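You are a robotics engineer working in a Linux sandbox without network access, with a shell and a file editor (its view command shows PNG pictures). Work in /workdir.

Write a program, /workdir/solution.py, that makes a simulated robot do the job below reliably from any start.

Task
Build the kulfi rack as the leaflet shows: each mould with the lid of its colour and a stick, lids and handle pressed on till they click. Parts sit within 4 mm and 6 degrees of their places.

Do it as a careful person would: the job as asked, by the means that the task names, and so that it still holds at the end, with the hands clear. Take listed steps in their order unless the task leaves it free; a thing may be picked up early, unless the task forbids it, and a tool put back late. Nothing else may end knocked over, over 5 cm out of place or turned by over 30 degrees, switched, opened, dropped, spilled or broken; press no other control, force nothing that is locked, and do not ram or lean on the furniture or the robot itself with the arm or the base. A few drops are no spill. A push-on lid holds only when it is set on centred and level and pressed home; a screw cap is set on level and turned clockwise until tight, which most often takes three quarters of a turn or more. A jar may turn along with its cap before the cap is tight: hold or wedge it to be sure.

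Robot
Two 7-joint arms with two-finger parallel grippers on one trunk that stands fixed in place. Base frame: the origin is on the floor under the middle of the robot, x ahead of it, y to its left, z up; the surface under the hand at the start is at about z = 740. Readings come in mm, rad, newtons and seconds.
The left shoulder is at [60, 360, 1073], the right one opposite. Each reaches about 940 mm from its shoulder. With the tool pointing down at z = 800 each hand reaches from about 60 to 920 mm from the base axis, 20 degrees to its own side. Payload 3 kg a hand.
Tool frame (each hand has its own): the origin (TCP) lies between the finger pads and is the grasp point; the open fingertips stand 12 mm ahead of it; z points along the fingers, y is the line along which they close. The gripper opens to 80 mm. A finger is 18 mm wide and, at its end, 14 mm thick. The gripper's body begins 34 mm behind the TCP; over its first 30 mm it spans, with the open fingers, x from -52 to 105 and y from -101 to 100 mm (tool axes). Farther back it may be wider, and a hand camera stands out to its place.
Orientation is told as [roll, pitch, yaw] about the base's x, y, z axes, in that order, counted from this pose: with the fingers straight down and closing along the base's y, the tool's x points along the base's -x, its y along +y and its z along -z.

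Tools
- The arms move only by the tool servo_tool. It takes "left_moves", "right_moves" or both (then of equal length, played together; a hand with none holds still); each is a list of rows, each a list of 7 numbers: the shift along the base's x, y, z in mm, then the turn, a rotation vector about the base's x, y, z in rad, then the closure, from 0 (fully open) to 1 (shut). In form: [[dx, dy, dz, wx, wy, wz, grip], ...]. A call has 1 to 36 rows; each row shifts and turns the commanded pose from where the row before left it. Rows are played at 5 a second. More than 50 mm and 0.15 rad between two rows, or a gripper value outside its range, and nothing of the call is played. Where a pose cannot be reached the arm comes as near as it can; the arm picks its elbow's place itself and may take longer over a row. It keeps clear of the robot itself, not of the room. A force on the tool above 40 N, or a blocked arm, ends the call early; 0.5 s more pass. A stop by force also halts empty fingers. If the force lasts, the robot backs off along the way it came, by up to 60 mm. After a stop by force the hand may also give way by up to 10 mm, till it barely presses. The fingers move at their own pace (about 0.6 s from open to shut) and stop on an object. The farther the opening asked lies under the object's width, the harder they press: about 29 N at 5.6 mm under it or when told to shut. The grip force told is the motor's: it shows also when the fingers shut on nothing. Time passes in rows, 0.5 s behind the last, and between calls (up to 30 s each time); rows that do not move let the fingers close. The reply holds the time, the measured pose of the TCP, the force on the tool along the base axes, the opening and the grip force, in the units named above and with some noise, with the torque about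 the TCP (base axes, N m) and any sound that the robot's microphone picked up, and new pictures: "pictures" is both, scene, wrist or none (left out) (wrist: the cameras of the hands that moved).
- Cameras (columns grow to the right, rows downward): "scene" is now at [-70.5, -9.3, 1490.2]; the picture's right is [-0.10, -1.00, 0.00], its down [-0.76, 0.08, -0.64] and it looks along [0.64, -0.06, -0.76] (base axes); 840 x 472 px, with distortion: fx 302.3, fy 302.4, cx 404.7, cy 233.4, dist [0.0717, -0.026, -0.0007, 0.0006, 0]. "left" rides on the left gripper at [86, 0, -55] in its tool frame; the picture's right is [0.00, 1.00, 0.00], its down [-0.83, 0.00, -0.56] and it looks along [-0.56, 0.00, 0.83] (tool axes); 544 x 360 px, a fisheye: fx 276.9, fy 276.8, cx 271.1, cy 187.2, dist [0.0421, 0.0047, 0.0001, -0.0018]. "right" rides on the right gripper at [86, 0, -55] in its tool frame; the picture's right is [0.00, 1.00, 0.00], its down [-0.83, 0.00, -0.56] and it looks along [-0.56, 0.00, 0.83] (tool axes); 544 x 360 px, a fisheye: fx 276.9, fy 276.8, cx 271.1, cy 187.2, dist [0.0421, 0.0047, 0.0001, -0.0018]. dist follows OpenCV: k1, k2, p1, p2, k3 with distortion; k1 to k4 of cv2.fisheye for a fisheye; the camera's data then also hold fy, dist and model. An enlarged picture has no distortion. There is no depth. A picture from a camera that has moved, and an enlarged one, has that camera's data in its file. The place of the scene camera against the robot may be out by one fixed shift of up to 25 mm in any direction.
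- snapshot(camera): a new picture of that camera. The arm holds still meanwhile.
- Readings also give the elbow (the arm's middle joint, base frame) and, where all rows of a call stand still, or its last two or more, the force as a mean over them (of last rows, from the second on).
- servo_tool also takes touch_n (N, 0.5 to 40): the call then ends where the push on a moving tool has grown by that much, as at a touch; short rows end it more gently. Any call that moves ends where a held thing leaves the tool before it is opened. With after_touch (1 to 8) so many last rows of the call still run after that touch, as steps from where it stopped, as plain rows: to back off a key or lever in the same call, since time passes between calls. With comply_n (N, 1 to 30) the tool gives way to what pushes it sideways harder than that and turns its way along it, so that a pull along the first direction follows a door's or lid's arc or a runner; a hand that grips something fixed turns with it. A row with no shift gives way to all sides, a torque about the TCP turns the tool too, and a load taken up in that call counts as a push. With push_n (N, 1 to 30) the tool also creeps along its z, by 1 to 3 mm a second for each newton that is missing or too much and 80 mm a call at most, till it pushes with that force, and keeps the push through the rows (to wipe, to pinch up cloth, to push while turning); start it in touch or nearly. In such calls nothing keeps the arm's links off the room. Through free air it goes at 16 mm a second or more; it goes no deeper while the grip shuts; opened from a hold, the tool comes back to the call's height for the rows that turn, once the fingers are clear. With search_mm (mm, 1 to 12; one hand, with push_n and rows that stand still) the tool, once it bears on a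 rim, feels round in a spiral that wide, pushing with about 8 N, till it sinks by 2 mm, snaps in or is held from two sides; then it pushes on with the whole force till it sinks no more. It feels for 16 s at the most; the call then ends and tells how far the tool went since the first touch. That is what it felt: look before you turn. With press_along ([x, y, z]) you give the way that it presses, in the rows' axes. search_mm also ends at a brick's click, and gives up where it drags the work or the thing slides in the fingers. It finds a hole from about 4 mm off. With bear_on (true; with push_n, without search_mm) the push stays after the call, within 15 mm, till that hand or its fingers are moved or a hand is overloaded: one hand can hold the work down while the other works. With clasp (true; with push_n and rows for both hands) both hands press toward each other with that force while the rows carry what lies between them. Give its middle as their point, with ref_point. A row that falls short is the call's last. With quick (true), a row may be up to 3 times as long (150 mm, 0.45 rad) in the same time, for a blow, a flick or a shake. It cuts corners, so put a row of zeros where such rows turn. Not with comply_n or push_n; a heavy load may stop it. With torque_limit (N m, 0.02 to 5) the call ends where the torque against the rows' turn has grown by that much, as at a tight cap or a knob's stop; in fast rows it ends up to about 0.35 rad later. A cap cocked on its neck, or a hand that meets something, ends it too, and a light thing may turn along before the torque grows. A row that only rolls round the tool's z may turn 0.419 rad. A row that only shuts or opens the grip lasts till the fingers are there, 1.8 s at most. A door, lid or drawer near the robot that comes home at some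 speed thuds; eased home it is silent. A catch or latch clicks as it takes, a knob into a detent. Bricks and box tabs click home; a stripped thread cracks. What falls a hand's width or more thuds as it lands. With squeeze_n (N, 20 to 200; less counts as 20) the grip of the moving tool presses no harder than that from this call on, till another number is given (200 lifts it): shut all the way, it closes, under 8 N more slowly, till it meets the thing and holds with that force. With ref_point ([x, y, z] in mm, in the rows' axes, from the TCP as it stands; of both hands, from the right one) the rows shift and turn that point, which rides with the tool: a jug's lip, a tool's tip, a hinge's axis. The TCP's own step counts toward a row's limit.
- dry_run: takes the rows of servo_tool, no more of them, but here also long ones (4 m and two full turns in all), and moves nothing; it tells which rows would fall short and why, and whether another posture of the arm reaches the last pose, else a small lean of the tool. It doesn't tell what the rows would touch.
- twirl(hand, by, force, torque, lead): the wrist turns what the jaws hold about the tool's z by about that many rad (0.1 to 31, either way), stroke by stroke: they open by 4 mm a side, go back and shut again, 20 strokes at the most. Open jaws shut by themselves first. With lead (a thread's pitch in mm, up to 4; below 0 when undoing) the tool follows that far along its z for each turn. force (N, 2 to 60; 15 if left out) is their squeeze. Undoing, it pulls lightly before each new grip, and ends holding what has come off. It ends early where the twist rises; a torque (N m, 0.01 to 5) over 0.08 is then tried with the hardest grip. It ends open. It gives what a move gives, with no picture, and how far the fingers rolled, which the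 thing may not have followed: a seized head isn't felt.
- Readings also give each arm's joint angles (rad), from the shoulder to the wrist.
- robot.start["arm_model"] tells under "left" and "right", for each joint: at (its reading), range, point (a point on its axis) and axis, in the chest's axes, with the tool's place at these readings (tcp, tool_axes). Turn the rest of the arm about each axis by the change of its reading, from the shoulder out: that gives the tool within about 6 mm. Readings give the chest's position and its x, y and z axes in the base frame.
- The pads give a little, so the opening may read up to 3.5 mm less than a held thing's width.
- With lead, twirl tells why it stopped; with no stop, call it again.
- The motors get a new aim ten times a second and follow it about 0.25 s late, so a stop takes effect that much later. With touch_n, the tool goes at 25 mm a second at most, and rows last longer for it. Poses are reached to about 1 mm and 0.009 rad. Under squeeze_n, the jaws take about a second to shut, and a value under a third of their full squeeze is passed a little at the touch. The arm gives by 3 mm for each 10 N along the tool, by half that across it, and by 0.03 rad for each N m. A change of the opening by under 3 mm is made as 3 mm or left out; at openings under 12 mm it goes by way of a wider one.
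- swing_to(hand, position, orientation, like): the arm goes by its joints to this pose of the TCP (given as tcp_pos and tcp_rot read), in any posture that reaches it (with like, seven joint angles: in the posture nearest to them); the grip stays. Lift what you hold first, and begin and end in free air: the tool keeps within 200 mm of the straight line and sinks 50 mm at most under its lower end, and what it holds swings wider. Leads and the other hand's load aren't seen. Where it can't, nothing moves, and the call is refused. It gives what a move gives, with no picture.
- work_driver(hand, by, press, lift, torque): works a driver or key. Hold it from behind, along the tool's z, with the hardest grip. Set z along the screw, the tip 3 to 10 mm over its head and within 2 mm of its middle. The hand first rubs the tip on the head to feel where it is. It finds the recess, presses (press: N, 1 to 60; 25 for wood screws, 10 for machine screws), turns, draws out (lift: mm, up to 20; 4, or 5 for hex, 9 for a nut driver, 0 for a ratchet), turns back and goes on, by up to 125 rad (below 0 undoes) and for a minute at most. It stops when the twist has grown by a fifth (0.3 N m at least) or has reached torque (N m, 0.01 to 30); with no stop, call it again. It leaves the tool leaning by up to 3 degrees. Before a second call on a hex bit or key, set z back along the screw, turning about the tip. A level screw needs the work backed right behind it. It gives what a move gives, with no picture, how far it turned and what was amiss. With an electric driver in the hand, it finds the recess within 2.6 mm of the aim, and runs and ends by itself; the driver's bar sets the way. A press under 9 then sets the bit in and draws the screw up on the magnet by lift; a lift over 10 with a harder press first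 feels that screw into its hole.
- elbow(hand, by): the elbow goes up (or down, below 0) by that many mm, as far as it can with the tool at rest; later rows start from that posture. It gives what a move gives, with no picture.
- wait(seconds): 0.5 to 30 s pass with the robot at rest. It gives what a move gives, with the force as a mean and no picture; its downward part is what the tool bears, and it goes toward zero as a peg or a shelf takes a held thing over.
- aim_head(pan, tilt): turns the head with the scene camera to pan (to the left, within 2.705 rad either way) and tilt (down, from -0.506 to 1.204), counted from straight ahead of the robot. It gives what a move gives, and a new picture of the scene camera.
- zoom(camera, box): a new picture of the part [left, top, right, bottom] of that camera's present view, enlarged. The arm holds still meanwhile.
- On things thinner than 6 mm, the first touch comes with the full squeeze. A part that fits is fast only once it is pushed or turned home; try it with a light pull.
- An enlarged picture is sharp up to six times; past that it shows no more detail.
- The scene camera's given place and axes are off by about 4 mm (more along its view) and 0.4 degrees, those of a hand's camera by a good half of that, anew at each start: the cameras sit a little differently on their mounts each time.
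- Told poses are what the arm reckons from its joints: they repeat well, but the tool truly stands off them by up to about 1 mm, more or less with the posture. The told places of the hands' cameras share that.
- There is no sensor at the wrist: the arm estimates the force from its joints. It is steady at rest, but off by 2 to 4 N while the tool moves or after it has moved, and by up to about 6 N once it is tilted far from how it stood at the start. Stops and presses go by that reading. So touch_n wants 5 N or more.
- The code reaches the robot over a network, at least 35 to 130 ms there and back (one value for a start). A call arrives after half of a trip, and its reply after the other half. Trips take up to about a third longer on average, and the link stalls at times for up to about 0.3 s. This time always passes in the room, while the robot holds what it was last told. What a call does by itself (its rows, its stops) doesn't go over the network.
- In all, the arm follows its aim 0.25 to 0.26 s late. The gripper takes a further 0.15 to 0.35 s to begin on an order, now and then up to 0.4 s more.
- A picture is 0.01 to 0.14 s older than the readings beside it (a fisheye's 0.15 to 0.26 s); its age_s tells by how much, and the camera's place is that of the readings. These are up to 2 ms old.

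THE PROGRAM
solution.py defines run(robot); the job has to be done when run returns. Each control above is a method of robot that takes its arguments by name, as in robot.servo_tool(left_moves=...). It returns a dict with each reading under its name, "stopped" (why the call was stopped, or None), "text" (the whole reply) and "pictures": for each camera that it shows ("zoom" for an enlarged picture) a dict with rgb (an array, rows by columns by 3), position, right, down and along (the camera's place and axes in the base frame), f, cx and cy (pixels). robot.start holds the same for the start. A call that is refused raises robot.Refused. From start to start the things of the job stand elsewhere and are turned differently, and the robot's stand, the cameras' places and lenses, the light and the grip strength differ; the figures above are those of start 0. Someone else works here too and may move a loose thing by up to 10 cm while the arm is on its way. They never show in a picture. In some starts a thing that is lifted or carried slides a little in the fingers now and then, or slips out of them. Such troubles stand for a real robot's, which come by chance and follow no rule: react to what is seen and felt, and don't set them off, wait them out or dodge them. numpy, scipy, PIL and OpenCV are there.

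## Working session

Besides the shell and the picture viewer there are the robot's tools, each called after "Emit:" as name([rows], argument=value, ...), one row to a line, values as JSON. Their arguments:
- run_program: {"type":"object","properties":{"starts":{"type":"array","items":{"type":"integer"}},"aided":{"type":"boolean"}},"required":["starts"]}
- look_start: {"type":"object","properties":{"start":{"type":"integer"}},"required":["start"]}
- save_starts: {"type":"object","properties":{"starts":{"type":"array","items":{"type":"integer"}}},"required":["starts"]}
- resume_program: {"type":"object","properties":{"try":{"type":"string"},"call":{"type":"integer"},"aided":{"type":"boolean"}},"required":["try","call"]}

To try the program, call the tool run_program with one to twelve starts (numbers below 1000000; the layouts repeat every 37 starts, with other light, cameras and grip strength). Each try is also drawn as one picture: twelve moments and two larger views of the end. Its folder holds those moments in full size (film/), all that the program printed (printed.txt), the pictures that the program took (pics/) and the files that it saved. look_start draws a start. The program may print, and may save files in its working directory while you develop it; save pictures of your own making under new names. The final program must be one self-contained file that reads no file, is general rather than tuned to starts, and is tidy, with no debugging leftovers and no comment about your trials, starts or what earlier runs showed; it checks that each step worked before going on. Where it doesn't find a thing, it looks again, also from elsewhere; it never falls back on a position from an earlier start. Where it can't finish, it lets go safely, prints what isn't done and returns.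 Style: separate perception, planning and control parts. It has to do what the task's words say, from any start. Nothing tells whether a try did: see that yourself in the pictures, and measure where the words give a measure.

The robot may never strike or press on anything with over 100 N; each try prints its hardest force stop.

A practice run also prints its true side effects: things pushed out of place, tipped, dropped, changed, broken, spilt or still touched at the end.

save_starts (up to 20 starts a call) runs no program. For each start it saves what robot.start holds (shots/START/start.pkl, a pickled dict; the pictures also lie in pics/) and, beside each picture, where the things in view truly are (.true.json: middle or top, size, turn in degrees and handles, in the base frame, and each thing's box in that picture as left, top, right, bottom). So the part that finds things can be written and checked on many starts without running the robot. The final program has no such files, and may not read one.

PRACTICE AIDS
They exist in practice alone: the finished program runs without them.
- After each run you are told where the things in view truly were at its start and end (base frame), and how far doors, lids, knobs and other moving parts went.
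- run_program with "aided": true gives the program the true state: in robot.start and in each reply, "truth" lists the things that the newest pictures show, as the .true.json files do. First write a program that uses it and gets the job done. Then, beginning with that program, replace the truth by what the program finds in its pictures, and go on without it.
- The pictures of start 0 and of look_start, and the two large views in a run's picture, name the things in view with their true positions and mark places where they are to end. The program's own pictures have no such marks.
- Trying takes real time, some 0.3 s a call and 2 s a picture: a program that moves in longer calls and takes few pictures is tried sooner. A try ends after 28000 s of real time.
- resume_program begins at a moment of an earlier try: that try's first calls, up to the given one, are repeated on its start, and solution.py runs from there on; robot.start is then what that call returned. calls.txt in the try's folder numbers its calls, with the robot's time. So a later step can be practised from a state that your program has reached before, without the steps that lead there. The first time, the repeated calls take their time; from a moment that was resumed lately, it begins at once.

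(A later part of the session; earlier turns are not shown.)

```bash
cd /workdir; cat src/d_plan.py
```

```text
# ======================================================================================
# Planning: what an arm can reach, and where it may go
# ======================================================================================

SIDES = {"left": 1, "right": -1}
FINGERS_DOWN = np.diag([-1.0, 1, -1, 1])
UPPER_ARM, FOREARM, WRIST_OFFSET, WRIST_TO_TCP = 326.6, 392.8, 88.0, 207.0
FOREARM_KINK = 12 * DEG
HAND_CAMERA = (86, 0, -55)


def shoulder_of(side):
    return np.array([60.0, 360.0 * SIDES[side], 1073.0])


def excess(*terms):
    """The sum of the squares of those terms that are above zero."""
    return (np.maximum(terms, 0) ** 2).sum(0)


def posture(side, tools):
    """Rough posture of an arm, elbow up: flange, wrist, elbow and the wrist's three angles."""
    shoulder, axis, across = shoulder_of(side), tools[..., :3, 2], tools[..., :3, 0]
    flange = tools[..., :3, 3] - WRIST_TO_TCP * axis
    inward = shoulder + 150 * UP - flange
    back = unit(inward - dot(inward, axis)[..., None] * axis)
    wrist = flange + WRIST_OFFSET * back
    span, along = np.linalg.norm(wrist - shoulder, axis=-1, keepdims=True), unit(wrist - shoulder)
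    ahead = np.clip((span ** 2 + UPPER_ARM ** 2 - FOREARM ** 2) / (2 * span), -300, UPPER_ARM)
    normal = unit(np.cross(UP, along))
    elbow = shoulder + ahead * along + np.sqrt(UPPER_ARM ** 2 - ahead ** 2) * np.cross(along, normal)
    line = unit(wrist - elbow)
    forearm = np.cos(FOREARM_KINK) * line + np.sin(FOREARM_KINK) * np.cross(normal, line)
    twist = np.arccos(np.clip(dot(np.cross(axis, back), normal), -1, 1))
    bend = np.arctan2(-dot(forearm, back), dot(forearm, axis))
    roll = np.arctan2(-dot(np.cross(back, across), axis), dot(back, across))
    return flange, wrist, elbow, (twist, bend, wrap(roll + 45 * DEG * SIDES[side]))


def heading(side, tools):
    """The tool's turn about the vertical, counted so that the wrist needs no full turn."""
    offset = tools[..., :3, 3] - shoulder_of(side)
    near = np.arctan2(offset[..., 1], offset[..., 0]) - 45 * DEG * SIDES[side]
    near += posture(side, tools)[3][2]
    turn = np.arctan2(-tools[..., 1, 0] - tools[..., 0, 1], tools[..., 1, 1] - tools[..., 0, 0])
    return near + wrap(turn - near)


def strain(side, tools):
    """How awkward tool poses are for an arm; infinite where they are out of reach."""
    _, wrist, _, angles = posture(side, tools)
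    twist, bend, roll = np.array(angles) / DEG
    axis, offset = tools[..., :3, 2], wrist - shoulder_of(side)
    span, outward = np.linalg.norm(offset, axis=-1), unit(offset * (1, 1, 0))
    tilt = np.arccos(np.clip(-axis[..., 2], -1, 1)) / DEG
    cost = excess((span - 650) / 22, (320 - dot(offset, outward)) / 30, (twist - 90) / 25,
                  -bend / 10, (abs(roll) - 125) / 20, abs(roll) / 170, tilt / 35,
                  abs(dot(axis, np.cross(UP, outward))) / 0.45, -dot(axis, outward) / 0.4,
                  (100 - SIDES[side] * tools[..., 1, 3]) / 170)
    within = (span > 230) & (span < UPPER_ARM + FOREARM - 1) & (tilt < 95)
    return np.where(within & (twist < 150) & (bend > -25) & (abs(roll) < 158), cost, np.inf)


def between(side, start, goal, shares):
    """Poses on the way from start to goal: straight, but not too close by the shoulder."""
    ends = []
    for pose in (start, goal):
        turn = heading(side, pose)
        tilt = Rotation.from_matrix((upright(0, 0, 0, -turn) @ pose @ FINGERS_DOWN)[:3, :3])
        ends.append(np.r_[pose[:3, 3] - shoulder_of(side), turn, tilt.as_rotvec()])
    rows = ends[0] + np.asarray(shares)[:, None] * (ends[1] - ends[0])
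    least = np.interp(shares, (0, 1), [min(np.hypot(*end[:2]), 380) for end in ends])
    rows[:, :2] *= np.maximum(least / np.hypot(*rows[:, :2].T), 1)[:, None]
    poses = np.tile(np.eye(4), (len(rows), 1, 1))
    turns = Rotation.from_rotvec(rows[:, 3:4] * UP) * Rotation.from_rotvec(rows[:, 4:])
    poses[:, :3, :3], poses[:, :3, 3] = turns.as_matrix(), rows[:, :3] + shoulder_of(side)
    return poses @ FINGERS_DOWN


def in_steps(side, start, goal, length, turn, gently=False):
    """The way from start to goal in steps of at most this length and this turn."""
    fine = np.linspace(0, 1, 41)
    poses = between(side, start, goal, fine)
    lengths = np.linalg.norm(np.diff(poses[:, :3, 3], axis=0), axis=1)
    turns = Rotation.from_matrix(poses[1:, :3, :3] @ poses[:-1, :3, :3].transpose(0, 2, 1))
    efforts = np.r_[0, np.cumsum(np.maximum(lengths / length, turns.magnitude() / turn))]
    shares = np.linspace(0, 1, int(efforts[-1] * (np.pi / 2 if gently else 1)) + 2)[1:]
    if gently:
        shares = (1 - np.cos(np.pi * shares)) / 2
    return list(between(side, start, goal, np.interp(shares * efforts[-1], efforts, fine)))


def table_gaps(tool, opening):
    """Height over the table of the lowest corner of the fingers, and of the rest of the hand."""
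    return [(carry(tool, boxes.mean(1))[:, 2]
             - (boxes[:, 1] - boxes[:, 0]) / 2 @ abs(tool[2, :3])).min() - TABLE
            for boxes in (finger_boxes(opening), HAND_BODY)]


class Obstacles:
    """The things that a hand has to keep clear of, as a cloud of small balls."""

    def __init__(self, things):
        self.balls = np.vstack([thing.balls() for thing in things] + [[0, 0, 0, 0]])
        self.tree = cKDTree(self.balls[:, :3])
        self.unsure = any(thing.lost for thing in things)

    def hand_gaps(self, tool, opening, way=None):
        """Least distance of the fingers and of the hand's body, also as they leave by a way."""
        balls = self.balls[self.tree.query_ball_point(carry(tool, (0, 0, -110)), 260)]
        if way is not None:
            ahead = balls[(balls[:, :3] - tool[:3, 3]) @ way > 20]
            balls = np.vstack([balls] + [ahead - np.r_[gone * way, 0] for gone in (18, 40, 65)])
        local = inside_frame(tool, balls[:, :3])
        close = (abs(local - (28, 0, -140)) < (105, 125, 175)).all(1)
        return [np.min(box_distance(boxes, local[close]) - balls[close, 3], initial=40)
                for boxes in (finger_boxes(opening), HAND_BODY)]

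    def arm_gap(self, side, tool):
        flange, wrist, elbow, _ = posture(side, tool)
        hinge = 75 * unit(np.cross(tool[:3, 2], wrist - flange))
        spine = np.vstack([flange, wrist + hinge, wrist - hinge, np.linspace(wrist, elbow, 8)])
        return min(self.tree.query(spine)[0].min(), spine[:, 2].min() - TABLE) - 68

    def crowding(self, side, tool, opening, way):
        """How tight it is for a hand that comes and leaves by this way; infinite if too tight."""
        fingers, body = self.hand_gaps(tool, opening, way)
        low, arm = table_gaps(tool, opening)[1], self.arm_gap(side, tool)
        if fingers < 1 or body < 2.5 or low < 8 or arm < 0:
            return np.inf
        return excess((14 - fingers) / 4.5, (16 - body) / 4.5, (45 - low) / 18, (45 - arm) / 12)

    def let_pass(self, side, tool, opening, load):
        """Whether the hand may travel here. The load is a thing posed in the tool's frame."""
        lowest, headroom = table_gaps(tool, opening)[0], 95
        if load is not None:
            balls = replace(load, pose=tool @ load.pose).balls()
            lowest, headroom = min(lowest, balls[:, 2].min() - TABLE), 50
            if np.min(self.tree.query(balls[:, :3])[0] - balls[:, 3]) < 16:
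                return False
        return (lowest > (150 if self.unsure else headroom)
                and min(self.hand_gaps(tool, opening)) > 14 and self.arm_gap(side, tool) > 5)


def plan_route(side, start, goal, obstacles, opening, load=None):
    """Corner poses of the lowest clear way: straight up, across and straight down."""
    for level in np.arange(min(start[2, 3], goal[2, 3]), 1200, 15):
        rise, fall = [raised(pose, max(level - pose[2, 3], 0)) for pose in (start, goal)]
        way = [rise, *in_steps(side, rise, fall, 15, 0.12)]
        if all(obstacles.let_pass(side, tool, opening, load) for tool in way):
            break
    return [rise, fall, goal]


def by_cost(plan):
    return plan.cost


def best_first(candidates, work_out):
    """Yields plans by rising cost. Each candidate begins with a cost that its plan can't beat."""
    ready = []
    for candidate in sorted(candidates, key=lambda candidate: candidate[0]):
        if candidate[0] == np.inf:
            break
        while ready and ready[0].cost <= candidate[0]:
            yield ready.pop(0)
        plan = work_out(*candidate)
        if plan is not None and plan.cost < np.inf:
            ready = sorted([*ready, plan], key=by_cost)
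    yield from ready


@dataclass
class Lookout:
    cost: float
    side: str
    tool: np.ndarray


def plan_lookouts(point, sides, obstacles, blockers, eyes, opening, load):
    """Poses from which a hand's camera sees a point from another side than these eyes did.

    The sides are the arms that may go, each with a cost of its own.
    """
    def work_out(cost, side, tool):
        sight_line = np.linspace(carry(tool, HAND_CAMERA), point + 25 * UP, 100)
        if any(thing.contains(sight_line).any() for thing in blockers):
            cost += 40
        if obstacles.let_pass(side, tool, opening, load):
            return Lookout(cost + obstacles.crowding(side, tool, opening, UP), side, tool)
        return None

    used = np.array([np.arctan2(eye[1] - point[1], eye[0] - point[0]) for eye in eyes])
    stands = [(back / 25 + (height - 235) / 20,
               upright(*point[:2], TABLE + height, yaw) @ FINGERS_DOWN @ make_pose((back, 0, 0)))
              for yaw in np.arange(0, 360, 20) * DEG if all(abs(wrap(yaw + np.pi - used)) > 50 * DEG)
              for back, height in itertools.product((40, 115, 190), (235, 310))]
    return best_first([(cost + sides[side] + strain(side, tool), side, tool)
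                       for side in sides for cost, tool in stands], work_out)


# ======================================================================================
# Planning: how a part is taken and set down
# ======================================================================================

@dataclass(eq=False)
class Grip:
    """A way to hold a part: the tool's pose and the line that the pads press on, in its frame."""
    pose: np.ndarray
    line: np.ndarray
    width: float        # between the closed fingers
    opening: float      # between the fingers as they come and leave
    slants: bool        # whether they may come and leave along their length

    def bite(self, pose):
        """How much of the line lies well inside the pads if the tool has this pose."""
        x, _, z = inside_frame(pose, self.line).T
        return np.clip(np.minimum(9 - abs(x), 10 - abs(z - 2)) / 4, 0, 1).sum()


def grips_on(shape, frame, line, width, opening, pitches, rolls=(0,), shallow=0, slants=False):
    """The grips about a frame that leave the hand's body clear of the part itself.

    Slanting fingers stop short of the frame's origin by up to the shallow length.
    """
    line = np.linspace(*line, int(np.linalg.norm(np.subtract(*line))) + 1)
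    grips = []
    for pitch, roll in itertools.product(np.radians(pitches), np.radians(rolls)):
        pose = (frame @ make_pose(turn=(roll, 0, 0)) @ make_pose(turn=(0, pitch, 0))
                @ FINGERS_DOWN @ make_pose((0, 0, -shallow * abs(np.sin(pitch)))))
        gaps = box_distance(HAND_BODY, inside_frame(pose, shape.balls[:, :3])) - shape.balls[:, 3]
        if gaps.min() > 3:
            grips.append(Grip(pose, line, width, opening, slants))
    return grips


def grips_on_axis(shape, height, low, high, width, opening, steepest=91, shallow=0):
    return grips_on(shape, upright(0, 0, height), [(0, 0, low), (0, 0, high)], width, opening,
                    np.arange(-steepest, steepest + 1, 7), shallow=shallow)


def spins(step):
    return np.array([upright(0, 0, 0, turn * DEG) for turn in np.arange(0, 360, step)])


@dataclass(eq=False)
class Kind:
    """How a kind of part is taken and put in."""
    shape: Shape
    grips: list
    spins: np.ndarray       # the turns that leave the part as it is
    rests: list             # the stances in which it may be put aside
    depth: float            # by which it goes into its seat
    hover: float            # height over its seat from which both are looked at
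    slack: float = 3.0      # by which it may stand high before it is pressed
    snaps: bool = False


BAR = [(-40, 0, BAR_HEIGHT), (40, 0, BAR_HEIGHT)]
SOCKET = [(PIN_PLACES[1], 0, 1), (PIN_PLACES[1], 0, 21)]

POSTS = Kind(POST, grips_on_axis(POST, 40, 17, 47, 18, 36), spins(7.5),
             [POST_STANDING, POST_LYING], depth=16, hover=45)
DECKS = Kind(DECK, grips_on(DECK, upright(0, 0, 4, np.pi / 2), [(0, 0, 0), (0, 0, 5)], 14.3, 30,
                            np.arange(-35, 36, 3.5), slants=True),
             spins(180), [DECK_FLAT], depth=18, hover=50)
MOULDS = Kind(MOULD, grips_on_axis(MOULD, 74, 60, 85, 41, 62, shallow=8), spins(7.5),
              [MOULD_STANDING, MOULD_LYING], depth=53, hover=85)
LIDS = Kind(LID, grips_on_axis(LID, 6, 0, 12, 47, 64, steepest=175), spins(7.5),
            [LID_FLAT, LID_ON_EDGE], depth=8, hover=50, slack=4, snaps=True)
STICKS = Kind(STICK, grips_on_axis(STICK, 117, 0, 125, 4.9, 22),
              np.vstack([spins(7.5), spins(7.5) @ make_pose((0, 0, 125), (np.pi, 0, 0))]),
              [STICK_LYING], depth=91, hover=125)
HANDLES = Kind(
    HANDLE,
    grips_on(HANDLE, upright(0, 0, BAR_HEIGHT), BAR, 15.3, 36, (-14, -7, 0, 7, 14), (-24, 24))
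    + grips_on(HANDLE, upright(0, 0, BAR_HEIGHT), BAR, 15.3, 30, (-14, 0, 14),
               (-90, -82, -68, -54, -40, 40, 54, 68, 82, 90))
    + [grip for turn in (-np.pi / 2, np.pi / 2) for grip in grips_on(
        HANDLE, upright(PIN_PLACES[1], 0, 12, turn), SOCKET, 17.6, 34, (-105, -90, -75, 75, 90, 105))],
    spins(180), [HANDLE_STANDING, HANDLE_LYING], depth=14, hover=45, slack=7, snaps=True)


@dataclass
class Reach:
    """A tool pose at a part, the way by which the open hand leaves, and the part's spin."""
    cost: float
    tool: np.ndarray
    way: np.ndarray
    spin: np.ndarray


def spun_tools(side, kind, pose, tool_in_part):
    """The tool's poses for all spins of a part at this pose, and their strain, also lifted."""
    tools = pose @ kind.spins @ tool_in_part
    costs = np.maximum(strain(side, tools), strain(side, raised(tools, 90)))
    if kind.shape.round:
        costs[abs(tools[:, 2, 1]) > 0.08] = np.inf
    sight = unit(tools[:, :3, :3] @ HAND_CAMERA + 40 * UP)
    return costs + excess((0.5 - sight[:, 2]) / 0.17), tools


def reach_for(side, grip, obstacles, cost, tool, spin):
    """The reach at this tool pose, by the less crowded of the ways that are open to it."""
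    along = -tool[:3, 2]
    ways = [along] if abs(tool[2, 1]) > 0.45 else [UP, along][:1 + grip.slants]
    return min((Reach(cost + obstacles.crowding(side, tool, grip.opening, way) + 3 * (way is not UP),
                      tool, way, spin) for way in ways), key=by_cost)


def plan_picks(side, kind, grip, pose, obstacles):
    """The reaches that take a part with this grip, the fingers clear of what it rests on."""
    def work_out(cost, tool, spin):
        rise = unit(UP - tool[2, 1] * tool[:3, 1])
        lack = (0.5 if grip.width < 20 else 1.5) - table_gaps(tool, grip.opening)[0]
        for height in max(lack, 0) / max(rise[2], 0.3) + np.arange(0, 9, 2):
            lifted = shifted(tool, height * rise)
            if obstacles.hand_gaps(lifted, grip.opening)[0] > 2:
                break
        bite = grip.bite(np.linalg.inv(pose @ spin) @ lifted)
        if bite < 0.6:
            return None
        return reach_for(side, grip, obstacles, cost + excess((7 - bite) / 1.7), lifted, spin)

    return best_first(zip(*spun_tools(side, kind, pose, grip.pose), kind.spins), work_out)


def plan_placings(side, kind, grip, hold, start, goal, obstacles):
    """The reaches that bring a part, held so, to its goal from this pose of the tool."""
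    def work_out(cost, tool, spin):
        on_the_way = between(side, raised(start, 80), raised(tool, 60), (0.25, 0.5, 0.75))
        cost += min(strain(side, on_the_way).max(), 60) / 3
        return reach_for(side, grip, obstacles, cost, tool, spin)

    costs, tools = spun_tools(side, kind, goal, np.linalg.inv(hold))
    costs += abs(heading(side, tools) - heading(side, start))
    return best_first(zip(costs, tools, kind.spins), work_out)


@dataclass
class Transfer:
    """A way to take a thing and bring it to a goal: its seat, or a place to put it aside."""
    cost: float
    thing: Thing
    goal: np.ndarray
    side: str
    grip: Grip
    pick: Reach
    place: Reach

    @property
    def hold(self):
        return np.linalg.inv(self.pick.tool) @ self.thing.pose @ self.pick.spin


def plan_transfers(kind, thing, goal, obstacles, failures, extra=0.0):
    """The transfers of a thing to a goal, the best first. Grips that failed before cost more."""
    def least_strain(side, grip):
        cost = spun_tools(side, kind, thing.pose, grip.pose)[0].min()
        return cost if cost == np.inf else cost + spun_tools(side, kind, goal, grip.pose)[0].min()

    def work_out(_, side, grip):
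        plan = Transfer(extra + 8 * failures[thing, side, grip], thing, goal, side, grip,
                        next(plan_picks(side, kind, grip, thing.pose, obstacles), None), None)
        if plan.pick is None:
            return None
        plan.place = next(plan_placings(side, kind, grip, plan.hold, plan.pick.tool, goal,
                                        obstacles), None)
        return plan.place and replace(plan, cost=plan.cost + plan.pick.cost + plan.place.cost)

    return best_first([(extra + least_strain(side, grip), side, grip)
                       for side in SIDES for grip in kind.grips], work_out)


def free_places(world, thing, turned, goal, obstacles):
    """A few poses, turned as given, in which a thing has room on the table near its goal."""
    places = spread(np.arange(-450, 451, 18), np.arange(-450, 451, 18), [0]) + goal[:3, 3] * (1, 1, 0)
    places = places[world.overhang(places) < 0]
    outline = carry(turned, thing.shape.balls[:, :3])
    points = places[:, None] + outline[::max(1, len(outline) // 40)]
    room = obstacles.tree.query(points)[0].min(1)
    merit = np.minimum(room, 90) - 0.1 * np.linalg.norm((places - goal[:3, 3])[:, :2], axis=1)
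    merit[(room < 16) | (world.overhang(points).max(1) > 15)] = -np.inf
    for _ in range(4):
        best = merit.argmax()
        if merit[best] > -np.inf:
            yield shifted(turned, places[best])
        merit[np.linalg.norm(places - places[best], axis=1) < 110] = -np.inf


def plan_rests(world, kind, thing, goal, obstacles):
    """Poses in which to put a thing aside, each with the cost of going on to the goal from it."""
    rests = []
    for stance in kind.rests:
        for yaw in yaw_of(goal) + np.arange(0, stance.turn or 0.1, 30 * DEG):
            turned = upright(0, 0, 0, yaw) @ stance.rest
            for pose in free_places(world, thing, turned, goal, obstacles):
                onward = plan_transfers(kind, replace(thing, pose=pose), goal, obstacles, Counter())
                rests += [(plan.cost, pose) for plan in itertools.islice(onward, 1)]
    return sorted(rests, key=lambda rest: rest[0])[:24]
```

```bash
cd /workdir; cat src/e_control.py; cat src/f_job.py
```

```text
# ======================================================================================
# Control
# ======================================================================================

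ROWS_PER_CALL = 36
FULL_OPENING = 80.0


class Setback(Exception):
    """Something did not go as planned; the step can be tried again."""


def sounds_in(reply):
    return " ".join(line for line in reply["text"].splitlines() if line.startswith("heard"))


def row_between(start, goal, closure):
    turn = Rotation.from_matrix(goal[:3, :3] @ start[:3, :3].T).as_rotvec()
    return [float(value) for value in (*(goal[:3, 3] - start[:3, 3]), *turn, closure)]


def zoom_box(view, points, margin, smallest):
    """A square of the view's picture round these points, or what of it fits the picture."""
    height, width = view.rgb.shape[:2]
    pixels = np.clip(view.project(points), 0, (width, height))
    pad = margin * view.scale(points)[:, None]
    low, high = (pixels - pad).min(0), (pixels + pad).max(0)
    half = np.minimum(max((high - low).max(), smallest), (width, height)) / 2
    centre = np.clip((low + high) / 2, half, (width, height) - half)
    return [int(round(value)) for value in (*(centre - half), *(centre + half))]


class Arm:
    """One arm with its gripper and its camera."""

    def __init__(self, robot, side):
        self.robot, self.side = robot, side
        self.read(robot.start)
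        self.aim, self.opening = self.pose, FULL_OPENING
        self.picture = robot.start["pictures"][side]
        self.mount = np.linalg.inv(self.pose) @ View(self.picture).told
        self.correction = np.eye(4)
        self.calibrated = False
        self.heard = ""

    def read(self, reply):
        self.pose = make_pose(reply[self.side + "_tcp_pos"])
        self.pose[:3, :3] = Rotation.from_euler("xyz", reply[self.side + "_tcp_rot"]).as_matrix()
        self.pose = self.pose @ FINGERS_DOWN
        self.gap = reply[self.side + "_finger_gap"]
        self.force = np.array(reply[self.side + "_wrist_force"])

    def rows(self, poses):
        closure = 1 - self.opening / FULL_OPENING
        return [row_between(a, b, closure) for a, b in zip([self.aim, *poses], poses)]

    def play(self, poses, **options):
        """Commands these poses one after the other; tells why it stopped early, if it did."""
        for first in range(0, len(poses), ROWS_PER_CALL):
            chunk = poses[first:first + ROWS_PER_CALL]
            reply = self.robot.servo_tool(**{self.side + "_moves": self.rows(chunk)}, **options)
            self.read(reply)
            self.heard += sounds_in(reply)
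            self.aim = chunk[-1]
            if reply["stopped"] or "push_n" in options:
                self.aim = self.pose
                return reply["stopped"]
        return None

    def legs(self, corners, step):
        """Poses along straight legs, each of which starts and ends gently."""
        poses = []
        for start, goal in zip([self.aim, *corners], corners):
            length, turn = extent(self.side, start, goal)
            if length > 0.05 or turn > 0.0005:
                count = int(np.pi / 2 * max(length / step, turn / (step / 320))) + 1
                shares = (1 - np.cos(np.pi * np.arange(1, count + 1) / count)) / 2
                poses += between(self.side, start, goal, shares)
        return poses

    def move(self, *corners, step=40):
        """Moves through free air, and takes note of how far the arm lags behind its aim."""
        stopped = self.play(self.legs(corners, step) + [corners[-1]])
        if stopped:
            raise Setback(f"the {self.side} arm was stopped: {stopped}")
        miss = np.linalg.norm(self.pose[:3, 3] - self.aim[:3, 3])
        self.aim, = between(self.side, self.aim, self.pose, [1.0 if miss > 1.5 else 0.3])
        return miss

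    def go_to(self, goal, within=1.0):
        """Moves straight to a pose and corrects what is left, sideways above all."""
        for _ in range(3):
            self.move(goal, step=20)
            miss = self.pose[:3, 3] - goal[:3, 3]
            if np.linalg.norm(miss * (1, 1, 0.4)) < within:
                return
        if np.linalg.norm(miss) > 3:
            raise Setback(f"the {self.side} arm falls short of its goal")

    def lower(self, level, touch, step=4.0):
        """Sinks straight down to that level, or till it bears on something with that force."""
        drop = self.aim[2, 3] - level
        depths = np.linspace(0, drop, int(max(drop, 0) / step) + 2)[1:]
        return self.play([shifted(self.aim, -depth * UP) for depth in depths], touch_n=touch)

    def feel_for_hole(self, push):
        """Feels round in a spiral till the held part sinks."""
        self.play([self.aim] * 3, push_n=push, search_mm=4, press_along=[0, 0, -1])

    def set_fingers(self, opening):
        self.opening = opening
        self.play([self.aim] * 3)

    def reaches(self, corners):
        """Whether the arm can follow a way, as far as a dry run tells."""
        poses = []
        for start, goal in zip([self.aim, *corners], corners):
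            poses += between(self.side, start, goal, (1 / 3, 2 / 3, 1))
        reply = self.robot.dry_run(**{self.side + "_moves": self.rows(poses)})
        return "short" not in reply["text"]

    def look(self, points=None, margin=8):
        """An enlarged picture of these points, or the whole picture."""
        if points is None:
            return View(self.robot.snapshot(camera=self.side)["pictures"][self.side],
                        self.correction)
        whole = View(self.picture)
        whole.pose = self.pose @ self.mount @ self.correction
        reply = self.robot.zoom(camera=self.side, box=zoom_box(whole, points, margin, 90))
        return View(reply["pictures"]["zoom"], self.correction)


# ======================================================================================
# The job
# ======================================================================================

FOUND = 0.33    # the least quality of a fit that counts as seeing a part


def parking(side):
    return make_pose((310, 560 * SIDES[side], 1150)) @ FINGERS_DOWN


def raised(pose, height):
    return shifted(pose, height * UP)


def facing_away(pose):
    """The pose of a symmetric long part whose y points away from the robot."""
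    return pose if pose[:2, 1] @ pose[:2, 3] > 0 else pose @ upright(0, 0, 0, np.pi)


@dataclass
class Step:
    """One part, the things that bear it, and its place: along the first of them and in height."""
    name: str
    kind: Kind
    bearers: tuple
    level: float
    along: float = 0.0


class Builder:
    def __init__(self, robot):
        self.robot = robot
        self.arms = {side: Arm(robot, side) for side in SIDES}
        self.things = {}
        self.scene_shift = np.zeros(3)
        self.vacant = []
        self.held = None
        self.deck_seated = False

    # ---------------------------------------------------------------- seeing

    def add(self, name, shape, pose, colour=""):
        self.things[name] = Thing(name, shape, pose, colour)

    def others(self, *names):
        return [thing for name, thing in self.things.items() if name not in names]

    def blockers(self, arm, name):
        return self.others(name, "wall", "prop") + [Fingers(arm.pose, arm.gap)]

    def scene_view(self, points=None):
        """A picture of the scene camera, enlarged round these points if there are any."""
        if points is None:
            picture = self.scene = self.robot.snapshot(camera="scene")["pictures"]["scene"]
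        else:
            whole = self.shifted_view(self.scene)
            pixels = np.clip(whole.project(points), 0, whole.rgb.shape[1::-1])
            box = [int(value) for value in (*pixels.min(0), *pixels.max(0))]
            picture = self.robot.zoom(camera="scene", box=box)["pictures"]["zoom"]
        return self.shifted_view(picture)

    def shifted_view(self, picture):
        view = View(picture)
        view.pose = shifted(view.told, self.scene_shift)
        return view

    def calibrate_camera(self, arm):
        """Looks at the deck from four sides to learn how the hand's camera sits."""
        deck = self.things["deck"]
        offset = deck.middle - shoulder_of(arm.side)
        middle = np.arctan2(offset[1], offset[0]) - 45 * DEG * SIDES[arm.side]
        level, sightings = TABLE + (20 if not self.deck_seated else 58), []
        for turn, height in ((35, 225), (-25, 200), (-85, 215), (95, 205)):
            tool = upright(*deck.middle[:2], level + height, middle + turn * DEG * SIDES[arm.side])
            self.travel(arm, tool @ FINGERS_DOWN @ make_pose((50, 0, 0)))
            if not any(a.calibrated for a in self.arms.values()) and not sightings:
                seen = find(arm.look(), DECK_ON_TRAY if level < TABLE + 30 else
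                            replace(DECK_ON_TRAY, rest=upright(0, 0, level), probes=DECK_ON_TRAY.probes[:1]),
                            "", deck.middle, 130, height=6)
                deck.pose = facing_away(seen[0][1])
            view = arm.look(deck.balls()[:, :3])
            freedom = Freedom(deck.pose, (8, 8, 6, 0, 0, 0.02), (20, 20, 8, 0.01, 0.02, 0.1))
            fit = measure([view], deck, freedom, self.blockers(arm, "deck"))
            if fit.quality > 0.5:
                sightings.append((view, fit.pose))
        arm.correction, deck.pose, error = calibrate(sightings, level)
        arm.calibrated = True
        print(f"{arm.side} camera calibrated to {error:.1f} mm")

    def survey(self):
        for arm in self.arms.values():
            arm.move(raised(arm.aim, max(parking(arm.side)[2, 3] - arm.aim[2, 3], 0)), parking(arm.side))
        whole = self.scene_view()
        score, pose = find(whole, DECK_ON_TRAY, "", (550, 50), 600, height=25)[0]
        self.add("deck", DECK, facing_away(pose))
        frame = self.things["deck"].pose
        views = [self.scene_view(carry(frame, spread(us, (-130, 480), (-20, 110))))
                 for us in ((-520, -40), (-260, 260), (40, 520))]
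        middle = views[1]
        ray = make_pose(pose[:3, 3])
        ray[:3, :3] = middle.pose[:3, :3]
        apparent = measure([middle], self.things["deck"],
                           Freedom(ray, (4, 4, 35, 0, 0, 0), (20, 20, 60, 0.007, 0.007, 0.02))).pose
        arm = self.arms["left" if frame[1, 3] > 150 else "right"]
        self.calibrate_camera(arm)
        frame = self.things["deck"].pose
        self.scene_shift = frame[:3, 3] - apparent[:3, 3]
        views = [self.shifted_view(view.picture) for view in views]

        def best(stance, colour, centre, radius, among=views):
            found = [item for view in among for item in
                     find(view, stance, colour, centre, radius, self.others("wall", "prop"), 0.2)[:1]]
            return max(found, key=lambda item: item[0])[1]

        self.add("handle", HANDLE, facing_away(best(HANDLE_ON_TRAY, "", carry(frame, (0, 45, 0)), 60, views[1:2])))
        self.add("base", BASE, facing_away(best(BASE_ON_TABLE, "", carry(frame, (0, 160, 0)), 200, views[1:2])))
        base = self.things["base"].pose
        leaflet = best(LEAFLET_STANDING, "", carry(base, (-50, 130, 0)), 220, [self.shifted_view(whole.picture)])
        self.add("leaflet", LEAFLET, leaflet)
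        self.add("prop", LEAFLET_PROP, leaflet)
        self.add("wall", WALL, leaflet @ make_pose((0, wall_distance(views[2], leaflet), 0)))
        holder = best(HOLDER_ON_TABLE, "", base[:3, 3], 560)
        self.add("holder", HOLDER, holder)
        for number, x in enumerate(POST_STANDS):
            self.add(f"post {number + 1}", POST, holder @ make_pose((x, 0, 0)))
        for number, x in enumerate(STICK_STANDS):
            self.add(f"stick {number + 1}", STICK, holder @ make_pose((x, STICK_ROW, 0)))
        for name, stance in (("mould", MOULD_STANDING), ("lid", LID_FLAT)):
            for colour in MOULD_PLACES:
                self.add(f"{colour} {name}", stance.shape, best(stance, colour, base[:3, 3], 600), colour)

    def freedom(self, thing, reach, focus=None):
        """How a thing that stands somewhere may be off the pose where it is thought to be."""
        freedom = resting_freedom(thing, thing.shape.half_length > 50, reach, 0.3)
        if thing.shape is STICK:
            return Freedom(make_pose(carry(thing.pose, (0, 0, 115))), (reach, reach, 0, 0.03, 0.03, 0),
                           (2 * reach, 2 * reach, 0.3, 0.03, 0.03, 1e-3))
        if focus is not None:
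            return Freedom(make_pose(focus), (reach, reach, 0, 0, 0, 0.02), (*freedom.sigmas[:5], 0.03))
        return freedom

    def sight(self, arm, thing, views, freedom):
        fit = measure(views, thing, freedom, self.blockers(arm, thing.name))
        if fit.quality < FOUND:
            raise Setback(f"the {thing.name} is not where it was")
        thing.pose = fit.pose

    # ---------------------------------------------------------------- moving

    def travel(self, arm, goal):
        load = self.held and replace(self.held, pose=self.hold)
        obstacles = Obstacles(self.others(load.name if load else ""))
        arm.move(*plan_route(arm.side, arm.aim, goal, obstacles, arm.gap, load), step=28 if load else 42)
        if load:
            self.held.pose = arm.pose @ self.hold

    def take_arm(self, side):
        for arm in self.arms.values():
            if arm.side != side and np.linalg.norm((arm.pose - parking(arm.side))[:3, 3]) > 20:
                self.travel(arm, parking(arm.side))
        if not self.arms[side].calibrated:
            self.calibrate_camera(self.arms[side])
        return self.arms[side]

    # ---------------------------------------------------------------- steps

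    def seat(self, step):
        """The pose that the step's part is to have."""
        first, last = self.things[step.bearers[0]].pose, self.things[step.bearers[-1]].pose
        if len(step.bearers) == 2:
            (x, y), (dx, dy) = (first + last)[:2, 3] / 2, (last - first)[:2, 3]
            return upright(x, y, step.level, np.arctan2(dy, dx))
        x, y, _ = carry(first, (step.along, 0, self.things[step.bearers[0]].shape.middle[2]))
        return upright(x, y, step.level)

    def pick(self, arm, thing, kind, grip):
        look = 50 + 0.45 * thing.shape.half_length
        arm.opening = max(kind.opening, 50) if kind is STICKS else kind.opening
        self.travel(arm, raised(above_table(thing.pose @ grip), look))
        before = thing.pose
        self.sight(arm, thing, [arm.look(thing.balls()[:, :3], 14)], self.freedom(thing, 13))
        grasp = thing.pose @ grip
        if kind.grip_yaw is None:
            grasp[:3, :3] = (before @ grip)[:3, :3]
        grasp = above_table(grasp)
        arm.opening = kind.opening
        top = thing.balls()[:, 2].max()
        arm.go_to(raised(grasp, max(top - grasp[2, 3], 0) + 22))
        if arm.lower(grasp[2, 3], touch=10, step=5) and arm.pose[2, 3] > grasp[2, 3] + 2.5:
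            raise Setback(f"the fingers met something on the way to the {thing.name}")
        arm.go_to(grasp, within=0.8)
        arm.set_fingers(0)
        if abs(arm.gap - kind.width) > 3:
            raise Setback(f"the fingers closed to {arm.gap:.0f} mm, not on the {thing.name}")
        self.held, self.hold = thing, np.linalg.inv(arm.pose) @ thing.pose
        self.hold[1, 3] -= carry(self.hold, (0, 0, kind.grip_height))[1]
        self.vacant.append(thing.pose)
        arm.move(raised(arm.aim, 48), step=12)

    def measure_hold(self, arm, views):
        thing = self.held
        thing.pose = arm.pose @ self.hold
        frame = make_pose(arm.pose[:3, 3])
        across = arm.pose[:3, 1]
        frame[:3, :3] = np.c_[arm.pose[:3, 0], across, arm.pose[:3, 2]]
        freedom = Freedom(frame, (4, 0, 7, 0, 0.12, 0), (1.5, 0.8, 1.5, 0.01, 0.05, 0.01))
        self.sight(arm, thing, views, freedom)
        self.hold = np.linalg.inv(arm.pose) @ thing.pose

    def tool_for(self, arm, kind, seat):
        """The tool pose, nearest in turn to the present one, that puts the held part at a seat."""
        turn = yaw_of(np.linalg.inv(seat) @ arm.pose @ self.hold)
        if kind.grip_yaw is not None:
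            turn = np.pi * round(turn / np.pi)
        return seat @ upright(0, 0, 0, turn) @ np.linalg.inv(self.hold)

    def look_at_seat(self, arm, step):
        seat, held = self.seat(step), self.held.balls()[:, :3]
        if step.kind is HANDLES:
            self.measure_hold(arm, [arm.look(held[np.linalg.norm(held - arm.pose[:3, 3], axis=1) < 50].tolist() + [carry(arm.pose @ self.hold, (x, 0, 0)) for x in PIN_PLACES if (self.hold @ (x, 0, 0, 1))[0] < 0])])
            return
        spots = [carry(seat, (x, 0, step.kind.depth)) for x in (PIN_PLACES if len(step.bearers) == 2 else [0])]
        views = []
        for name, spot_ in zip(step.bearers, spots):
            bearer = self.things[name].balls()[:, :3]
            views.append(arm.look(np.vstack([held[np.linalg.norm((held - spot_)[:, :2], axis=1) < 60],
                                             bearer[np.linalg.norm(bearer - spot_, axis=1) < 45]])))
        self.measure_hold(arm, views)
        for name, spot_, view in zip(step.bearers, spots, views):
            bearer = self.things[name]
            self.sight(arm, bearer, [view], self.freedom(bearer, 8, spot_ if bearer.shape.half_length > 50 else None))

    def insert(self, arm, step):
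        kind = step.kind
        goal = self.tool_for(arm, kind, self.seat(step))
        arm.go_to(raised(goal, kind.depth + 6), within=0.5)
        arm.heard = ""
        if kind.depth > 25:
            arm.lower(goal[2, 3] + 8, touch=9, step=5)
        if kind.depth <= 25 or arm.pose[2, 3] < goal[2, 3] + 10:
            arm.lower(goal[2, 3] - 4, touch=9, step=2)
        print("height", arm.pose[2, 3] - goal[2, 3])
        if arm.pose[2, 3] > goal[2, 3] + 3:
            arm.feel_for_hole(12)
            print("height after search", arm.pose[2, 3] - goal[2, 3])
        if arm.pose[2, 3] > goal[2, 3] + 3.5:
            raise Setback(f"the {step.name} does not go in")
        if kind.snaps:
            for force in (20, 28, 34):
                if arm.heard.count("snap") >= len(step.bearers):
                    break
                arm.lower(arm.aim[2, 3] - 4 - 0.35 * force, touch=force, step=1.5)
                print("pressed", force, arm.pose[2, 3] - goal[2, 3], arm.heard)
            print("heard", arm.heard)
        arm.move(raised(arm.pose, 0.5), step=5)

    def release(self, arm, kind, seat):
        thing, self.held = self.held, None
        thing.pose = arm.pose @ self.hold
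        thing.pose = upright(*thing.pose[:2, 3], seat[2, 3], yaw_of(thing.pose))
        arm.set_fingers(kind.opening)
        arm.move(raised(arm.aim, 50 + 0.45 * thing.shape.half_length), step=15)
        freedom = self.freedom(thing, 4)
        freedom = replace(freedom, ranges=(4, 4, 4, *freedom.ranges[3:]), sigmas=(4, 4, 2, 0.03, 0.03, freedom.sigmas[5]))
        fit = measure([arm.look(thing.balls()[:, :3])], thing, freedom, self.blockers(arm, thing.name))
        print("check", thing.name, round(fit.quality, 2), (fit.pose - seat)[:3, 3].round(1), round(lean_of(fit.pose) / DEG, 1))
        if thing.shape is DECK:
            thing.pose = facing_away(thing.pose)
            self.deck_seated = True

    def choose(self, kind, thing, goal):
        plans = plan_transfers(kind, thing.pose, goal, Obstacles(self.others(thing.name)), SIDES)
        return plans[0] if plans else None

    def do(self, step):
        thing, kind = self.things[step.name], step.kind
        plan = self.choose(kind, thing, self.seat(step))
        if plan is None:
            raise Setback(f"no way to bring the {step.name} to its place")
        arm = self.take_arm(plan.side)
        if kind is HANDLES:
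            for name in step.bearers:
                post = self.things[name]
                tool = upright(*post.pose[:2, 3], 935, yaw_of(self.things["deck"].pose) + np.pi / 2) @ FINGERS_DOWN
                arm.opening = 80
                self.travel(arm, tool)
                self.sight(arm, post, [arm.look(post.balls()[:, :3])], self.freedom(post, 4))
        self.pick(arm, thing, kind, plan.pick)
        self.travel(arm, raised(self.seat(step) @ plan.place, kind.hover))
        self.look_at_seat(arm, step)
        self.insert(arm, step)
        self.release(arm, kind, self.seat(step))

    def steps(self):
        posts = ("post 1", "post 2")
        yield from (Step(name, POSTS, ("base",), TABLE + 10, x) for name, x in zip(posts, PIN_PLACES))
        yield Step("deck", DECKS, posts, TABLE + 58)
        yield from (Step(f"{colour} mould", MOULDS, ("deck",), TABLE + 10, x) for colour, x in MOULD_PLACES.items())
        yield from (Step(f"{colour} lid", LIDS, (f"{colour} mould",), TABLE + 87.5) for colour in MOULD_PLACES)
        yield from (Step(f"stick {number + 1}", STICKS, (f"{colour} lid",), TABLE + 15) for number, colour in enumerate(MOULD_PLACES))
        yield Step("handle", HANDLES, posts, TABLE + 63)

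    def build(self):
        self.survey()
        for step in self.steps():
            self.do(step)


def run(robot):
    try:
        Builder(robot).build()
    except Setback as why:
        print("Not done:", why)
```

```bash
cd /workdir; cat dev/debug.py; cat dev/util.py; cat dev/fits.py; cat dev/t6.py; cat dev/last.py; cat dev/x_skip.py
```

```text
# ---- practice logging (never part of the final program)
import builtins, json, os, pickle, time, traceback
np.set_printoptions(precision=1, suppress=True, linewidth=200)
LOG = open("log.txt", "w"); STATE = {"t": 0, "n": 0, "truth": [], "pic": 0}
def log(*a): builtins.print("%5.0f" % STATE["t"], *a, file=LOG, flush=True)
def print(*a): log("**", *a)
JOINTS = []
class Spy:
    def __init__(s, r): s.r = r; s.start = r.start; s.Refused = r.Refused
    def __getattr__(s, name):
        def call(**k):
            out = getattr(s.r, name)(**k); STATE["n"] += 1; STATE["t"] = out.get("time_s", STATE["t"])
            if out.get("pictures"):
                T = out.get("truth") or []; STATE["truth"] = T["things"] if isinstance(T, dict) else T
                for p in out["pictures"].values(): p["_truth"] = STATE["truth"]; p["_call"] = STATE["n"]
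            extra = [l for l in out["text"].split("\n") if not l.startswith(("left_", "right_", "time_s", "chest", "head pan", "pictures", "truth", "left joints", "right joints"))]
            extra = [l.replace("the force on the tool changed by as much as was asked", "TOUCH").split("; the commanded pose")[0] for l in extra if not l.startswith("stops so far")]
            if name == "servo_tool":
                h = "left" if "left_moves" in k else "right"; JOINTS.append((STATE["n"], h, out[h + "_tcp_pos"], out[h + "_tcp_rot"], out[h + "_joint angles"], out[h + "_elbow"], out[h + "_wrist_torque"], out[h + "_finger_force"]))
                h = "left" if "left_moves" in k else "right"
                log("   #%d" % STATE["n"], h[0], len(k[h + "_moves"]), {a: b for a, b in k.items() if "moves" not in a} or "", np.array(out[h + "_tcp_pos"]), np.degrees(out[h + "_tcp_rot"]), "F", np.array(out[h + "_wrist_force"]), "gap", out[h + "_finger_gap"], *extra)
            elif name not in ("zoom", "snapshot"): log("   #%d" % STATE["n"], name, *extra)
            return out
        return call
FITS = []
_measure = measure
def measure(views, thing, freedom, others=(), tries=3):
    fit = _measure(views, thing, freedom, others, tries)
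    if thing.name:
        new = replace(thing, pose=fit.pose); key = thing.name.split()[0] if thing.name[-1].isdigit() else thing.name.split()[-1]
        T = [t for t in views[0].picture.get("_truth", []) if t["name"].endswith(key) and thing.colour in t["name"]]
        mid = carry(fit.pose, (0, 0, {"post": 34, "deck": 2.5, "mould": 42.5, "lid": 9.5, "stick": 62.5, "base": 13}.get(key, 0)))
        t = min(T, key=lambda t: np.linalg.norm(t["centre"] - mid)) if T else None
        log(" fit%d" % len(FITS), thing.name, "q%.2f" % fit.quality, "d", new.middle - thing.middle, "lean %.1f" % (lean_of(fit.pose) / DEG), "dyaw %.1f" % (wrap(yaw_of(fit.pose) - yaw_of(thing.pose)) / DEG), *(("ERR", mid - t["centre"], "tilt", t["tilt"]) if t else ()))
        FITS.append(dict(name=thing.name, colour=thing.colour, calls=[v.picture["_call"] for v in views], cams=[v.pose for v in views], positions=[np.array(v.picture["position"]) for v in views], fs=[v.picture["f"] for v in views], cxs=[(v.picture["cx"], v.picture["cy"]) for v in views], before=thing.pose, pose=fit.pose, q=fit.quality, freedom=(freedom.frame, freedom.ranges, freedom.sigmas), truth=t,
                         others=[(o.name, o.pose) if isinstance(o, Thing) else (o.gap, o.pose) for o in others]))
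        pickle.dump(FITS, open("fits.pkl", "wb"))
    return fit
_plan = plan_transfers
def plan_transfers(kind, *a, **k):
    plans = _plan(kind, *a, **k)
    log(" plans", ["%s%+.0f:%.0f" % (p.side[0], np.degrees(np.arcsin(p.pick[2, 0])), p.cost) for p in plans[:4]]); return plans
_do = Builder.do
def do(self, step, *a, **k): log("STEP", step.name); return _do(self, step, *a, **k)
Builder.do = do
_run = run
def run(robot):
    try: _run(Spy(robot))
    except Exception: log(traceback.format_exc()); builtins.print(traceback.format_exc()[-600:])
    pickle.dump(JOINTS, open("joints.pkl", "wb")); LOG.close(); builtins.print(*[l[:150] for l in open("log.txt").read().splitlines() if "**" in l][-1:], sep="\n")
import sys, json, glob, types, numpy as np, cv2
sys.path.insert(0,'/workdir')
def source(upto='z'):
    return ''.join(open(f).read() for f in sorted(glob.glob('/workdir/src/*.py')) if f.split('/')[-1][0]<=upto)
def module(upto='z'):
    m=types.ModuleType('sol'); sys.modules['sol']=m; open('/tmp/sol.py','w').write(source(upto))
    exec(compile(source(upto),'/tmp/sol.py','exec'),m.__dict__); return m
def load(p):
    p=p[:-4] if p.endswith('.png') else p
    d=json.load(open(p+'.json')); d={k:(np.array(v) if isinstance(v,list) else v) for k,v in d.items()}
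    d['rgb']=cv2.imread(p+'.png')[:,:,::-1].copy(); return d
def draw(S,view,items,k=1,text='',crop=False):
    """items: (thing, others)"""
    im=cv2.resize(view.rgb[:,:,::-1].astype(np.uint8),None,fx=k,fy=k,interpolation=cv2.INTER_CUBIC); allp=[]
    for t,o in items:
        P,n=S.visible_edges(view,t,o)
        uv=(view.project(S.carry(t.pose,P))+0.5)*k-0.5; allp.append(uv)
        for u in uv: cv2.circle(im,(int(round(u[0]*16)),int(round(u[1]*16))),14,(255,255,0),-1,cv2.LINE_AA,4)
    if crop and len(np.vstack(allp)):
        a=np.vstack(allp); c=(a.min(0)+a.max(0))/2; h=(a.max(0)-a.min(0)).max()/2+15
        im=cv2.getRectSubPix(im,(int(2*h),int(2*h)),tuple(map(float,c)))
    if crop: im=cv2.resize(im,(crop,crop),interpolation=cv2.INTER_AREA)
    cv2.putText(im,text,(3,14),0,0.5,(0,0,0),3); cv2.putText(im,text,(3,14),0,0.5,(0,255,255),1)
    return im
def sheet(ims,cols,out='/tmp/m.png',w=None):
    if w: ims=[cv2.resize(i,(w,int(w*i.shape[0]/i.shape[1])),interpolation=cv2.INTER_AREA) for i in ims]
    h=max(i.shape[0] for i in ims); w=max(i.shape[1] for i in ims); rows=-(-len(ims)//cols)
    M=np.zeros((rows*h,cols*w,3),np.uint8)
    for n,i in enumerate(ims): M[n//cols*h:n//cols*h+i.shape[0],n%cols*w:n%cols*w+i.shape[1]]=i
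    cv2.imwrite(out,M)
np.set_printoptions(precision=2,suppress=True,linewidth=170)
from util import *
import pickle, os
def shape_of(S,name):
    k=name.split()[0] if name[-1].isdigit() else name.split()[-1]
    return dict(post=S.POST,deck=S.DECK,mould=S.MOULD,lid=S.LID,stick=S.STICK,base=S.BASE,handle=S.HANDLE,holder=S.HOLDER,leaflet=S.LEAFLET,prop=S.LEAFLET_PROP,wall=S.WALL,tray=getattr(S,'TRAY',None))[k]
_idx={}
def views_of(S,run,f):
    if run not in _idx:
        _idx[run]=[(p,json.load(open(p))) for p in sorted(glob.glob(run+'/pics/*.json')) if 'true' not in p]
    out=[]
    for n,(pos,ff,cam) in enumerate(zip(f['positions'],f['fs'],f['cams'])):
        c=[(np.abs(np.array(d['position'])-pos).sum()+abs(d['f']-ff)+(abs(d['cx']-f['cxs'][n][0])+abs(d['cy']-f['cxs'][n][1]) if 'cxs' in f else 0),p) for p,d in _idx[run]]
        c.sort(key=lambda a:a[0]); best=[p for e,p in c if e<c[0][0]+1e-6]
        v=S.View(load(best[min(n,len(best)-1)][:-5])); v.pose=cam; out.append(v)
    return out
def others_of(S,f): return [S.Thing(n,shape_of(S,n),p) if isinstance(n,str) else S.Fingers(p,n) for n,p in f['others']]
def get(S,run,i):
    f=pickle.load(open(run+'/fits.pkl','rb'))[i]
    return f,views_of(S,run,f),S.Thing(f['name'],shape_of(S,f['name']),f['pose'],f['colour']),others_of(S,f)
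if __name__=='__main__':
    S=module(); run='/workdir/runs/'+sys.argv[1]; ims=[]
    for i in map(int,sys.argv[2:]):
        f,vs,t,o=get(S,run,i)
        for v in vs: ims.append(draw(S,v,[(t,o)],2,'%d %s q%.2f'%(i,t.name,f['q']),crop=490))
    sheet(ims,3)
from util import *
import time, itertools, heapq
from collections import Counter
S=module('d')
def layout(i):
    T=[]
    for c in('scene','left','right'):
        U=json.load(open(f'/workdir/shots/{i}/pics/000_{c}.true.json')); U=U['things'] if isinstance(U,dict) else U
        T+=[u for u in U if not any(u['centre']==t['centre'] for t in T)]
    W=S.World(); th={}
    for t in T:
        n=t['name']; c=t['centre']; z=t['foot_top_z'][0]; y=np.radians(t['yaw']); k=n.split()[-1]
        sh={'base':S.BASE,'post':S.POST,'deck':S.DECK,'mould':S.MOULD,'lid':S.LID,'stick':S.STICK}[k]
        P=S.upright(c[0],c[1],z,y)
        if k in('base','deck'): P=S.facing_away(P)
        name=n.split()[0]+' '+k if k in('mould','lid') else k+str(sum(q.startswith(k) for q in th)) if k in('post','stick') else k
        th[name]=W.add(name,sh,P,n.split()[0] if k in('mould','lid') else '')
    tray=S.raised(th['deck'].pose,-20); th['tray']=W.add('tray',S.TRAY,tray); th['handle']=W.add('handle',S.HANDLE,tray@S.make_pose(S.HANDLE_STAND))
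    st=[t for t in W.things if t.shape is S.STICK]; po=[t for t in W.things if t.shape is S.POST]
    if len(po)==2 and st:
        a,b=po[0].pose[:3,3],po[1].pose[:3,3]; H=S.upright(*(a+b)[:2]/2,740,np.arctan2(*(b-a)[1::-1]))
        if S.inside_frame(H,st[0].pose[:3,3])[1]<0: H=H@S.upright(0,0,0,np.pi)
        th['holder']=W.add('holder',S.HOLDER,H)
    L=np.array(json.load(open('/workdir/dev/leaf37.json'))[str(i)])
    th['leaflet']=W.add('leaflet',S.LEAFLET,L); W.add('prop',S.LEAFLET_PROP,L); W.add('wall',S.WALL,L@S.make_pose((0,245 if i in (13,33) else 215,0)))
    W.mark_out(); return W,th
def steps(th):
    b=th['base'].pose; at=lambda x,z:b@S.make_pose((x,0,z))
    return [('post0',S.POSTS,at(-122,10)),('post1',S.POSTS,at(122,10)),('deck',S.DECKS,at(0,58))]+[(c+' mould',S.MOULDS,at(x,10)) for c,x in S.MOULD_PLACES.items()]+[(c+' lid',S.LIDS,at(x,87.5)) for c,x in S.MOULD_PLACES.items()]+[('stick%d'%k,S.STICKS,at(x,15)) for k,x in enumerate(S.MOULD_PLACES.values())]+[('handle',S.HANDLES,at(0,63))]
def tag(p): return '%s%+d%s:%.0f'%(p.side[0],round(np.degrees(np.arctan2(p.grip.pose[2,0],-p.grip.pose[2,2]))),'/' if p.pick.way[2]<1 else '',p.cost)
def plan(W,kind,t,goal):
    obs=S.Obstacles(W.others(t)); p=next(S.plan_transfers(kind,t,goal,obs,Counter()),None)
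    if p and p.cost<70: return tag(p)
    rests=S.plan_rests(W,kind,t,goal,obs)
    r=next(heapq.merge(*[S.plan_transfers(kind,t,pose,obs,Counter(),c) for c,pose in rests],key=S.by_cost),None)
    return '[%s %d R%s]'%(p and tag(p),len(rests),r and tag(r))
if __name__=='__main__':
  for i in map(int,sys.argv[1:]):
    try: W,th=layout(i)
    except KeyError as e: print(i,'missing',e); continue
    t0=time.time(); out=[]
    for n,kind,goal in steps(th):
        if n not in th: out.append('?'); continue
        out.append(plan(W,kind,th[n],goal)); th[n].pose=goal
    print(i,' '.join(out),'%.0fs'%(time.time()-t0),flush=True)
# last.py run:n ... shows the n-th last wide pictures
from util import *
ims=[]
for a in sys.argv[1:]:
    r,pat,n=a.split(':'); p=sorted(glob.glob(f'/workdir/runs/{r}/pics/*{pat}*.png'))[int(n)]
    im=cv2.imread(p); im=cv2.resize(im,(500,int(500*im.shape[0]/im.shape[1])),interpolation=cv2.INTER_AREA)[:400]
    cv2.putText(im,r[4:]+' '+p.split('/')[-1],(3,14),0,0.5,(0,255,255),1); ims.append(im)
sheet(ims,3)
def build(self):
    self.survey(); bad = set()
    for step in self.steps():
        if bad & set(step.bearers): bad.add(step.name); continue
        try: self.do(step)
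        except Setback as why:
            bad.add(step.name); log("** FAIL", step.name, why); self.held = None
            for arm in self.arms.values():
                if np.linalg.norm((arm.pose - parking(arm.side))[:3, 3]) > 20:
                    arm.look(); arm.set_fingers(60); arm.move(raised(arm.aim, 60)); v = arm.look()
                    log("truth", [(t["name"], t["centre"], t["tilt"]) for t in v.picture["_truth"] if t["tilt"] > 5])
    for arm in self.arms.values(): self.travel(arm, parking(arm.side))
    self.scene_view(); self.scene_view(self.things["base"].balls()[:, :3] @ np.eye(3) + np.array([[0, 0, 0], [0, 0, 190]])[np.arange(len(BASE.balls)) % 2])
    log("** failed:", sorted(bad))
Builder.build = build
```

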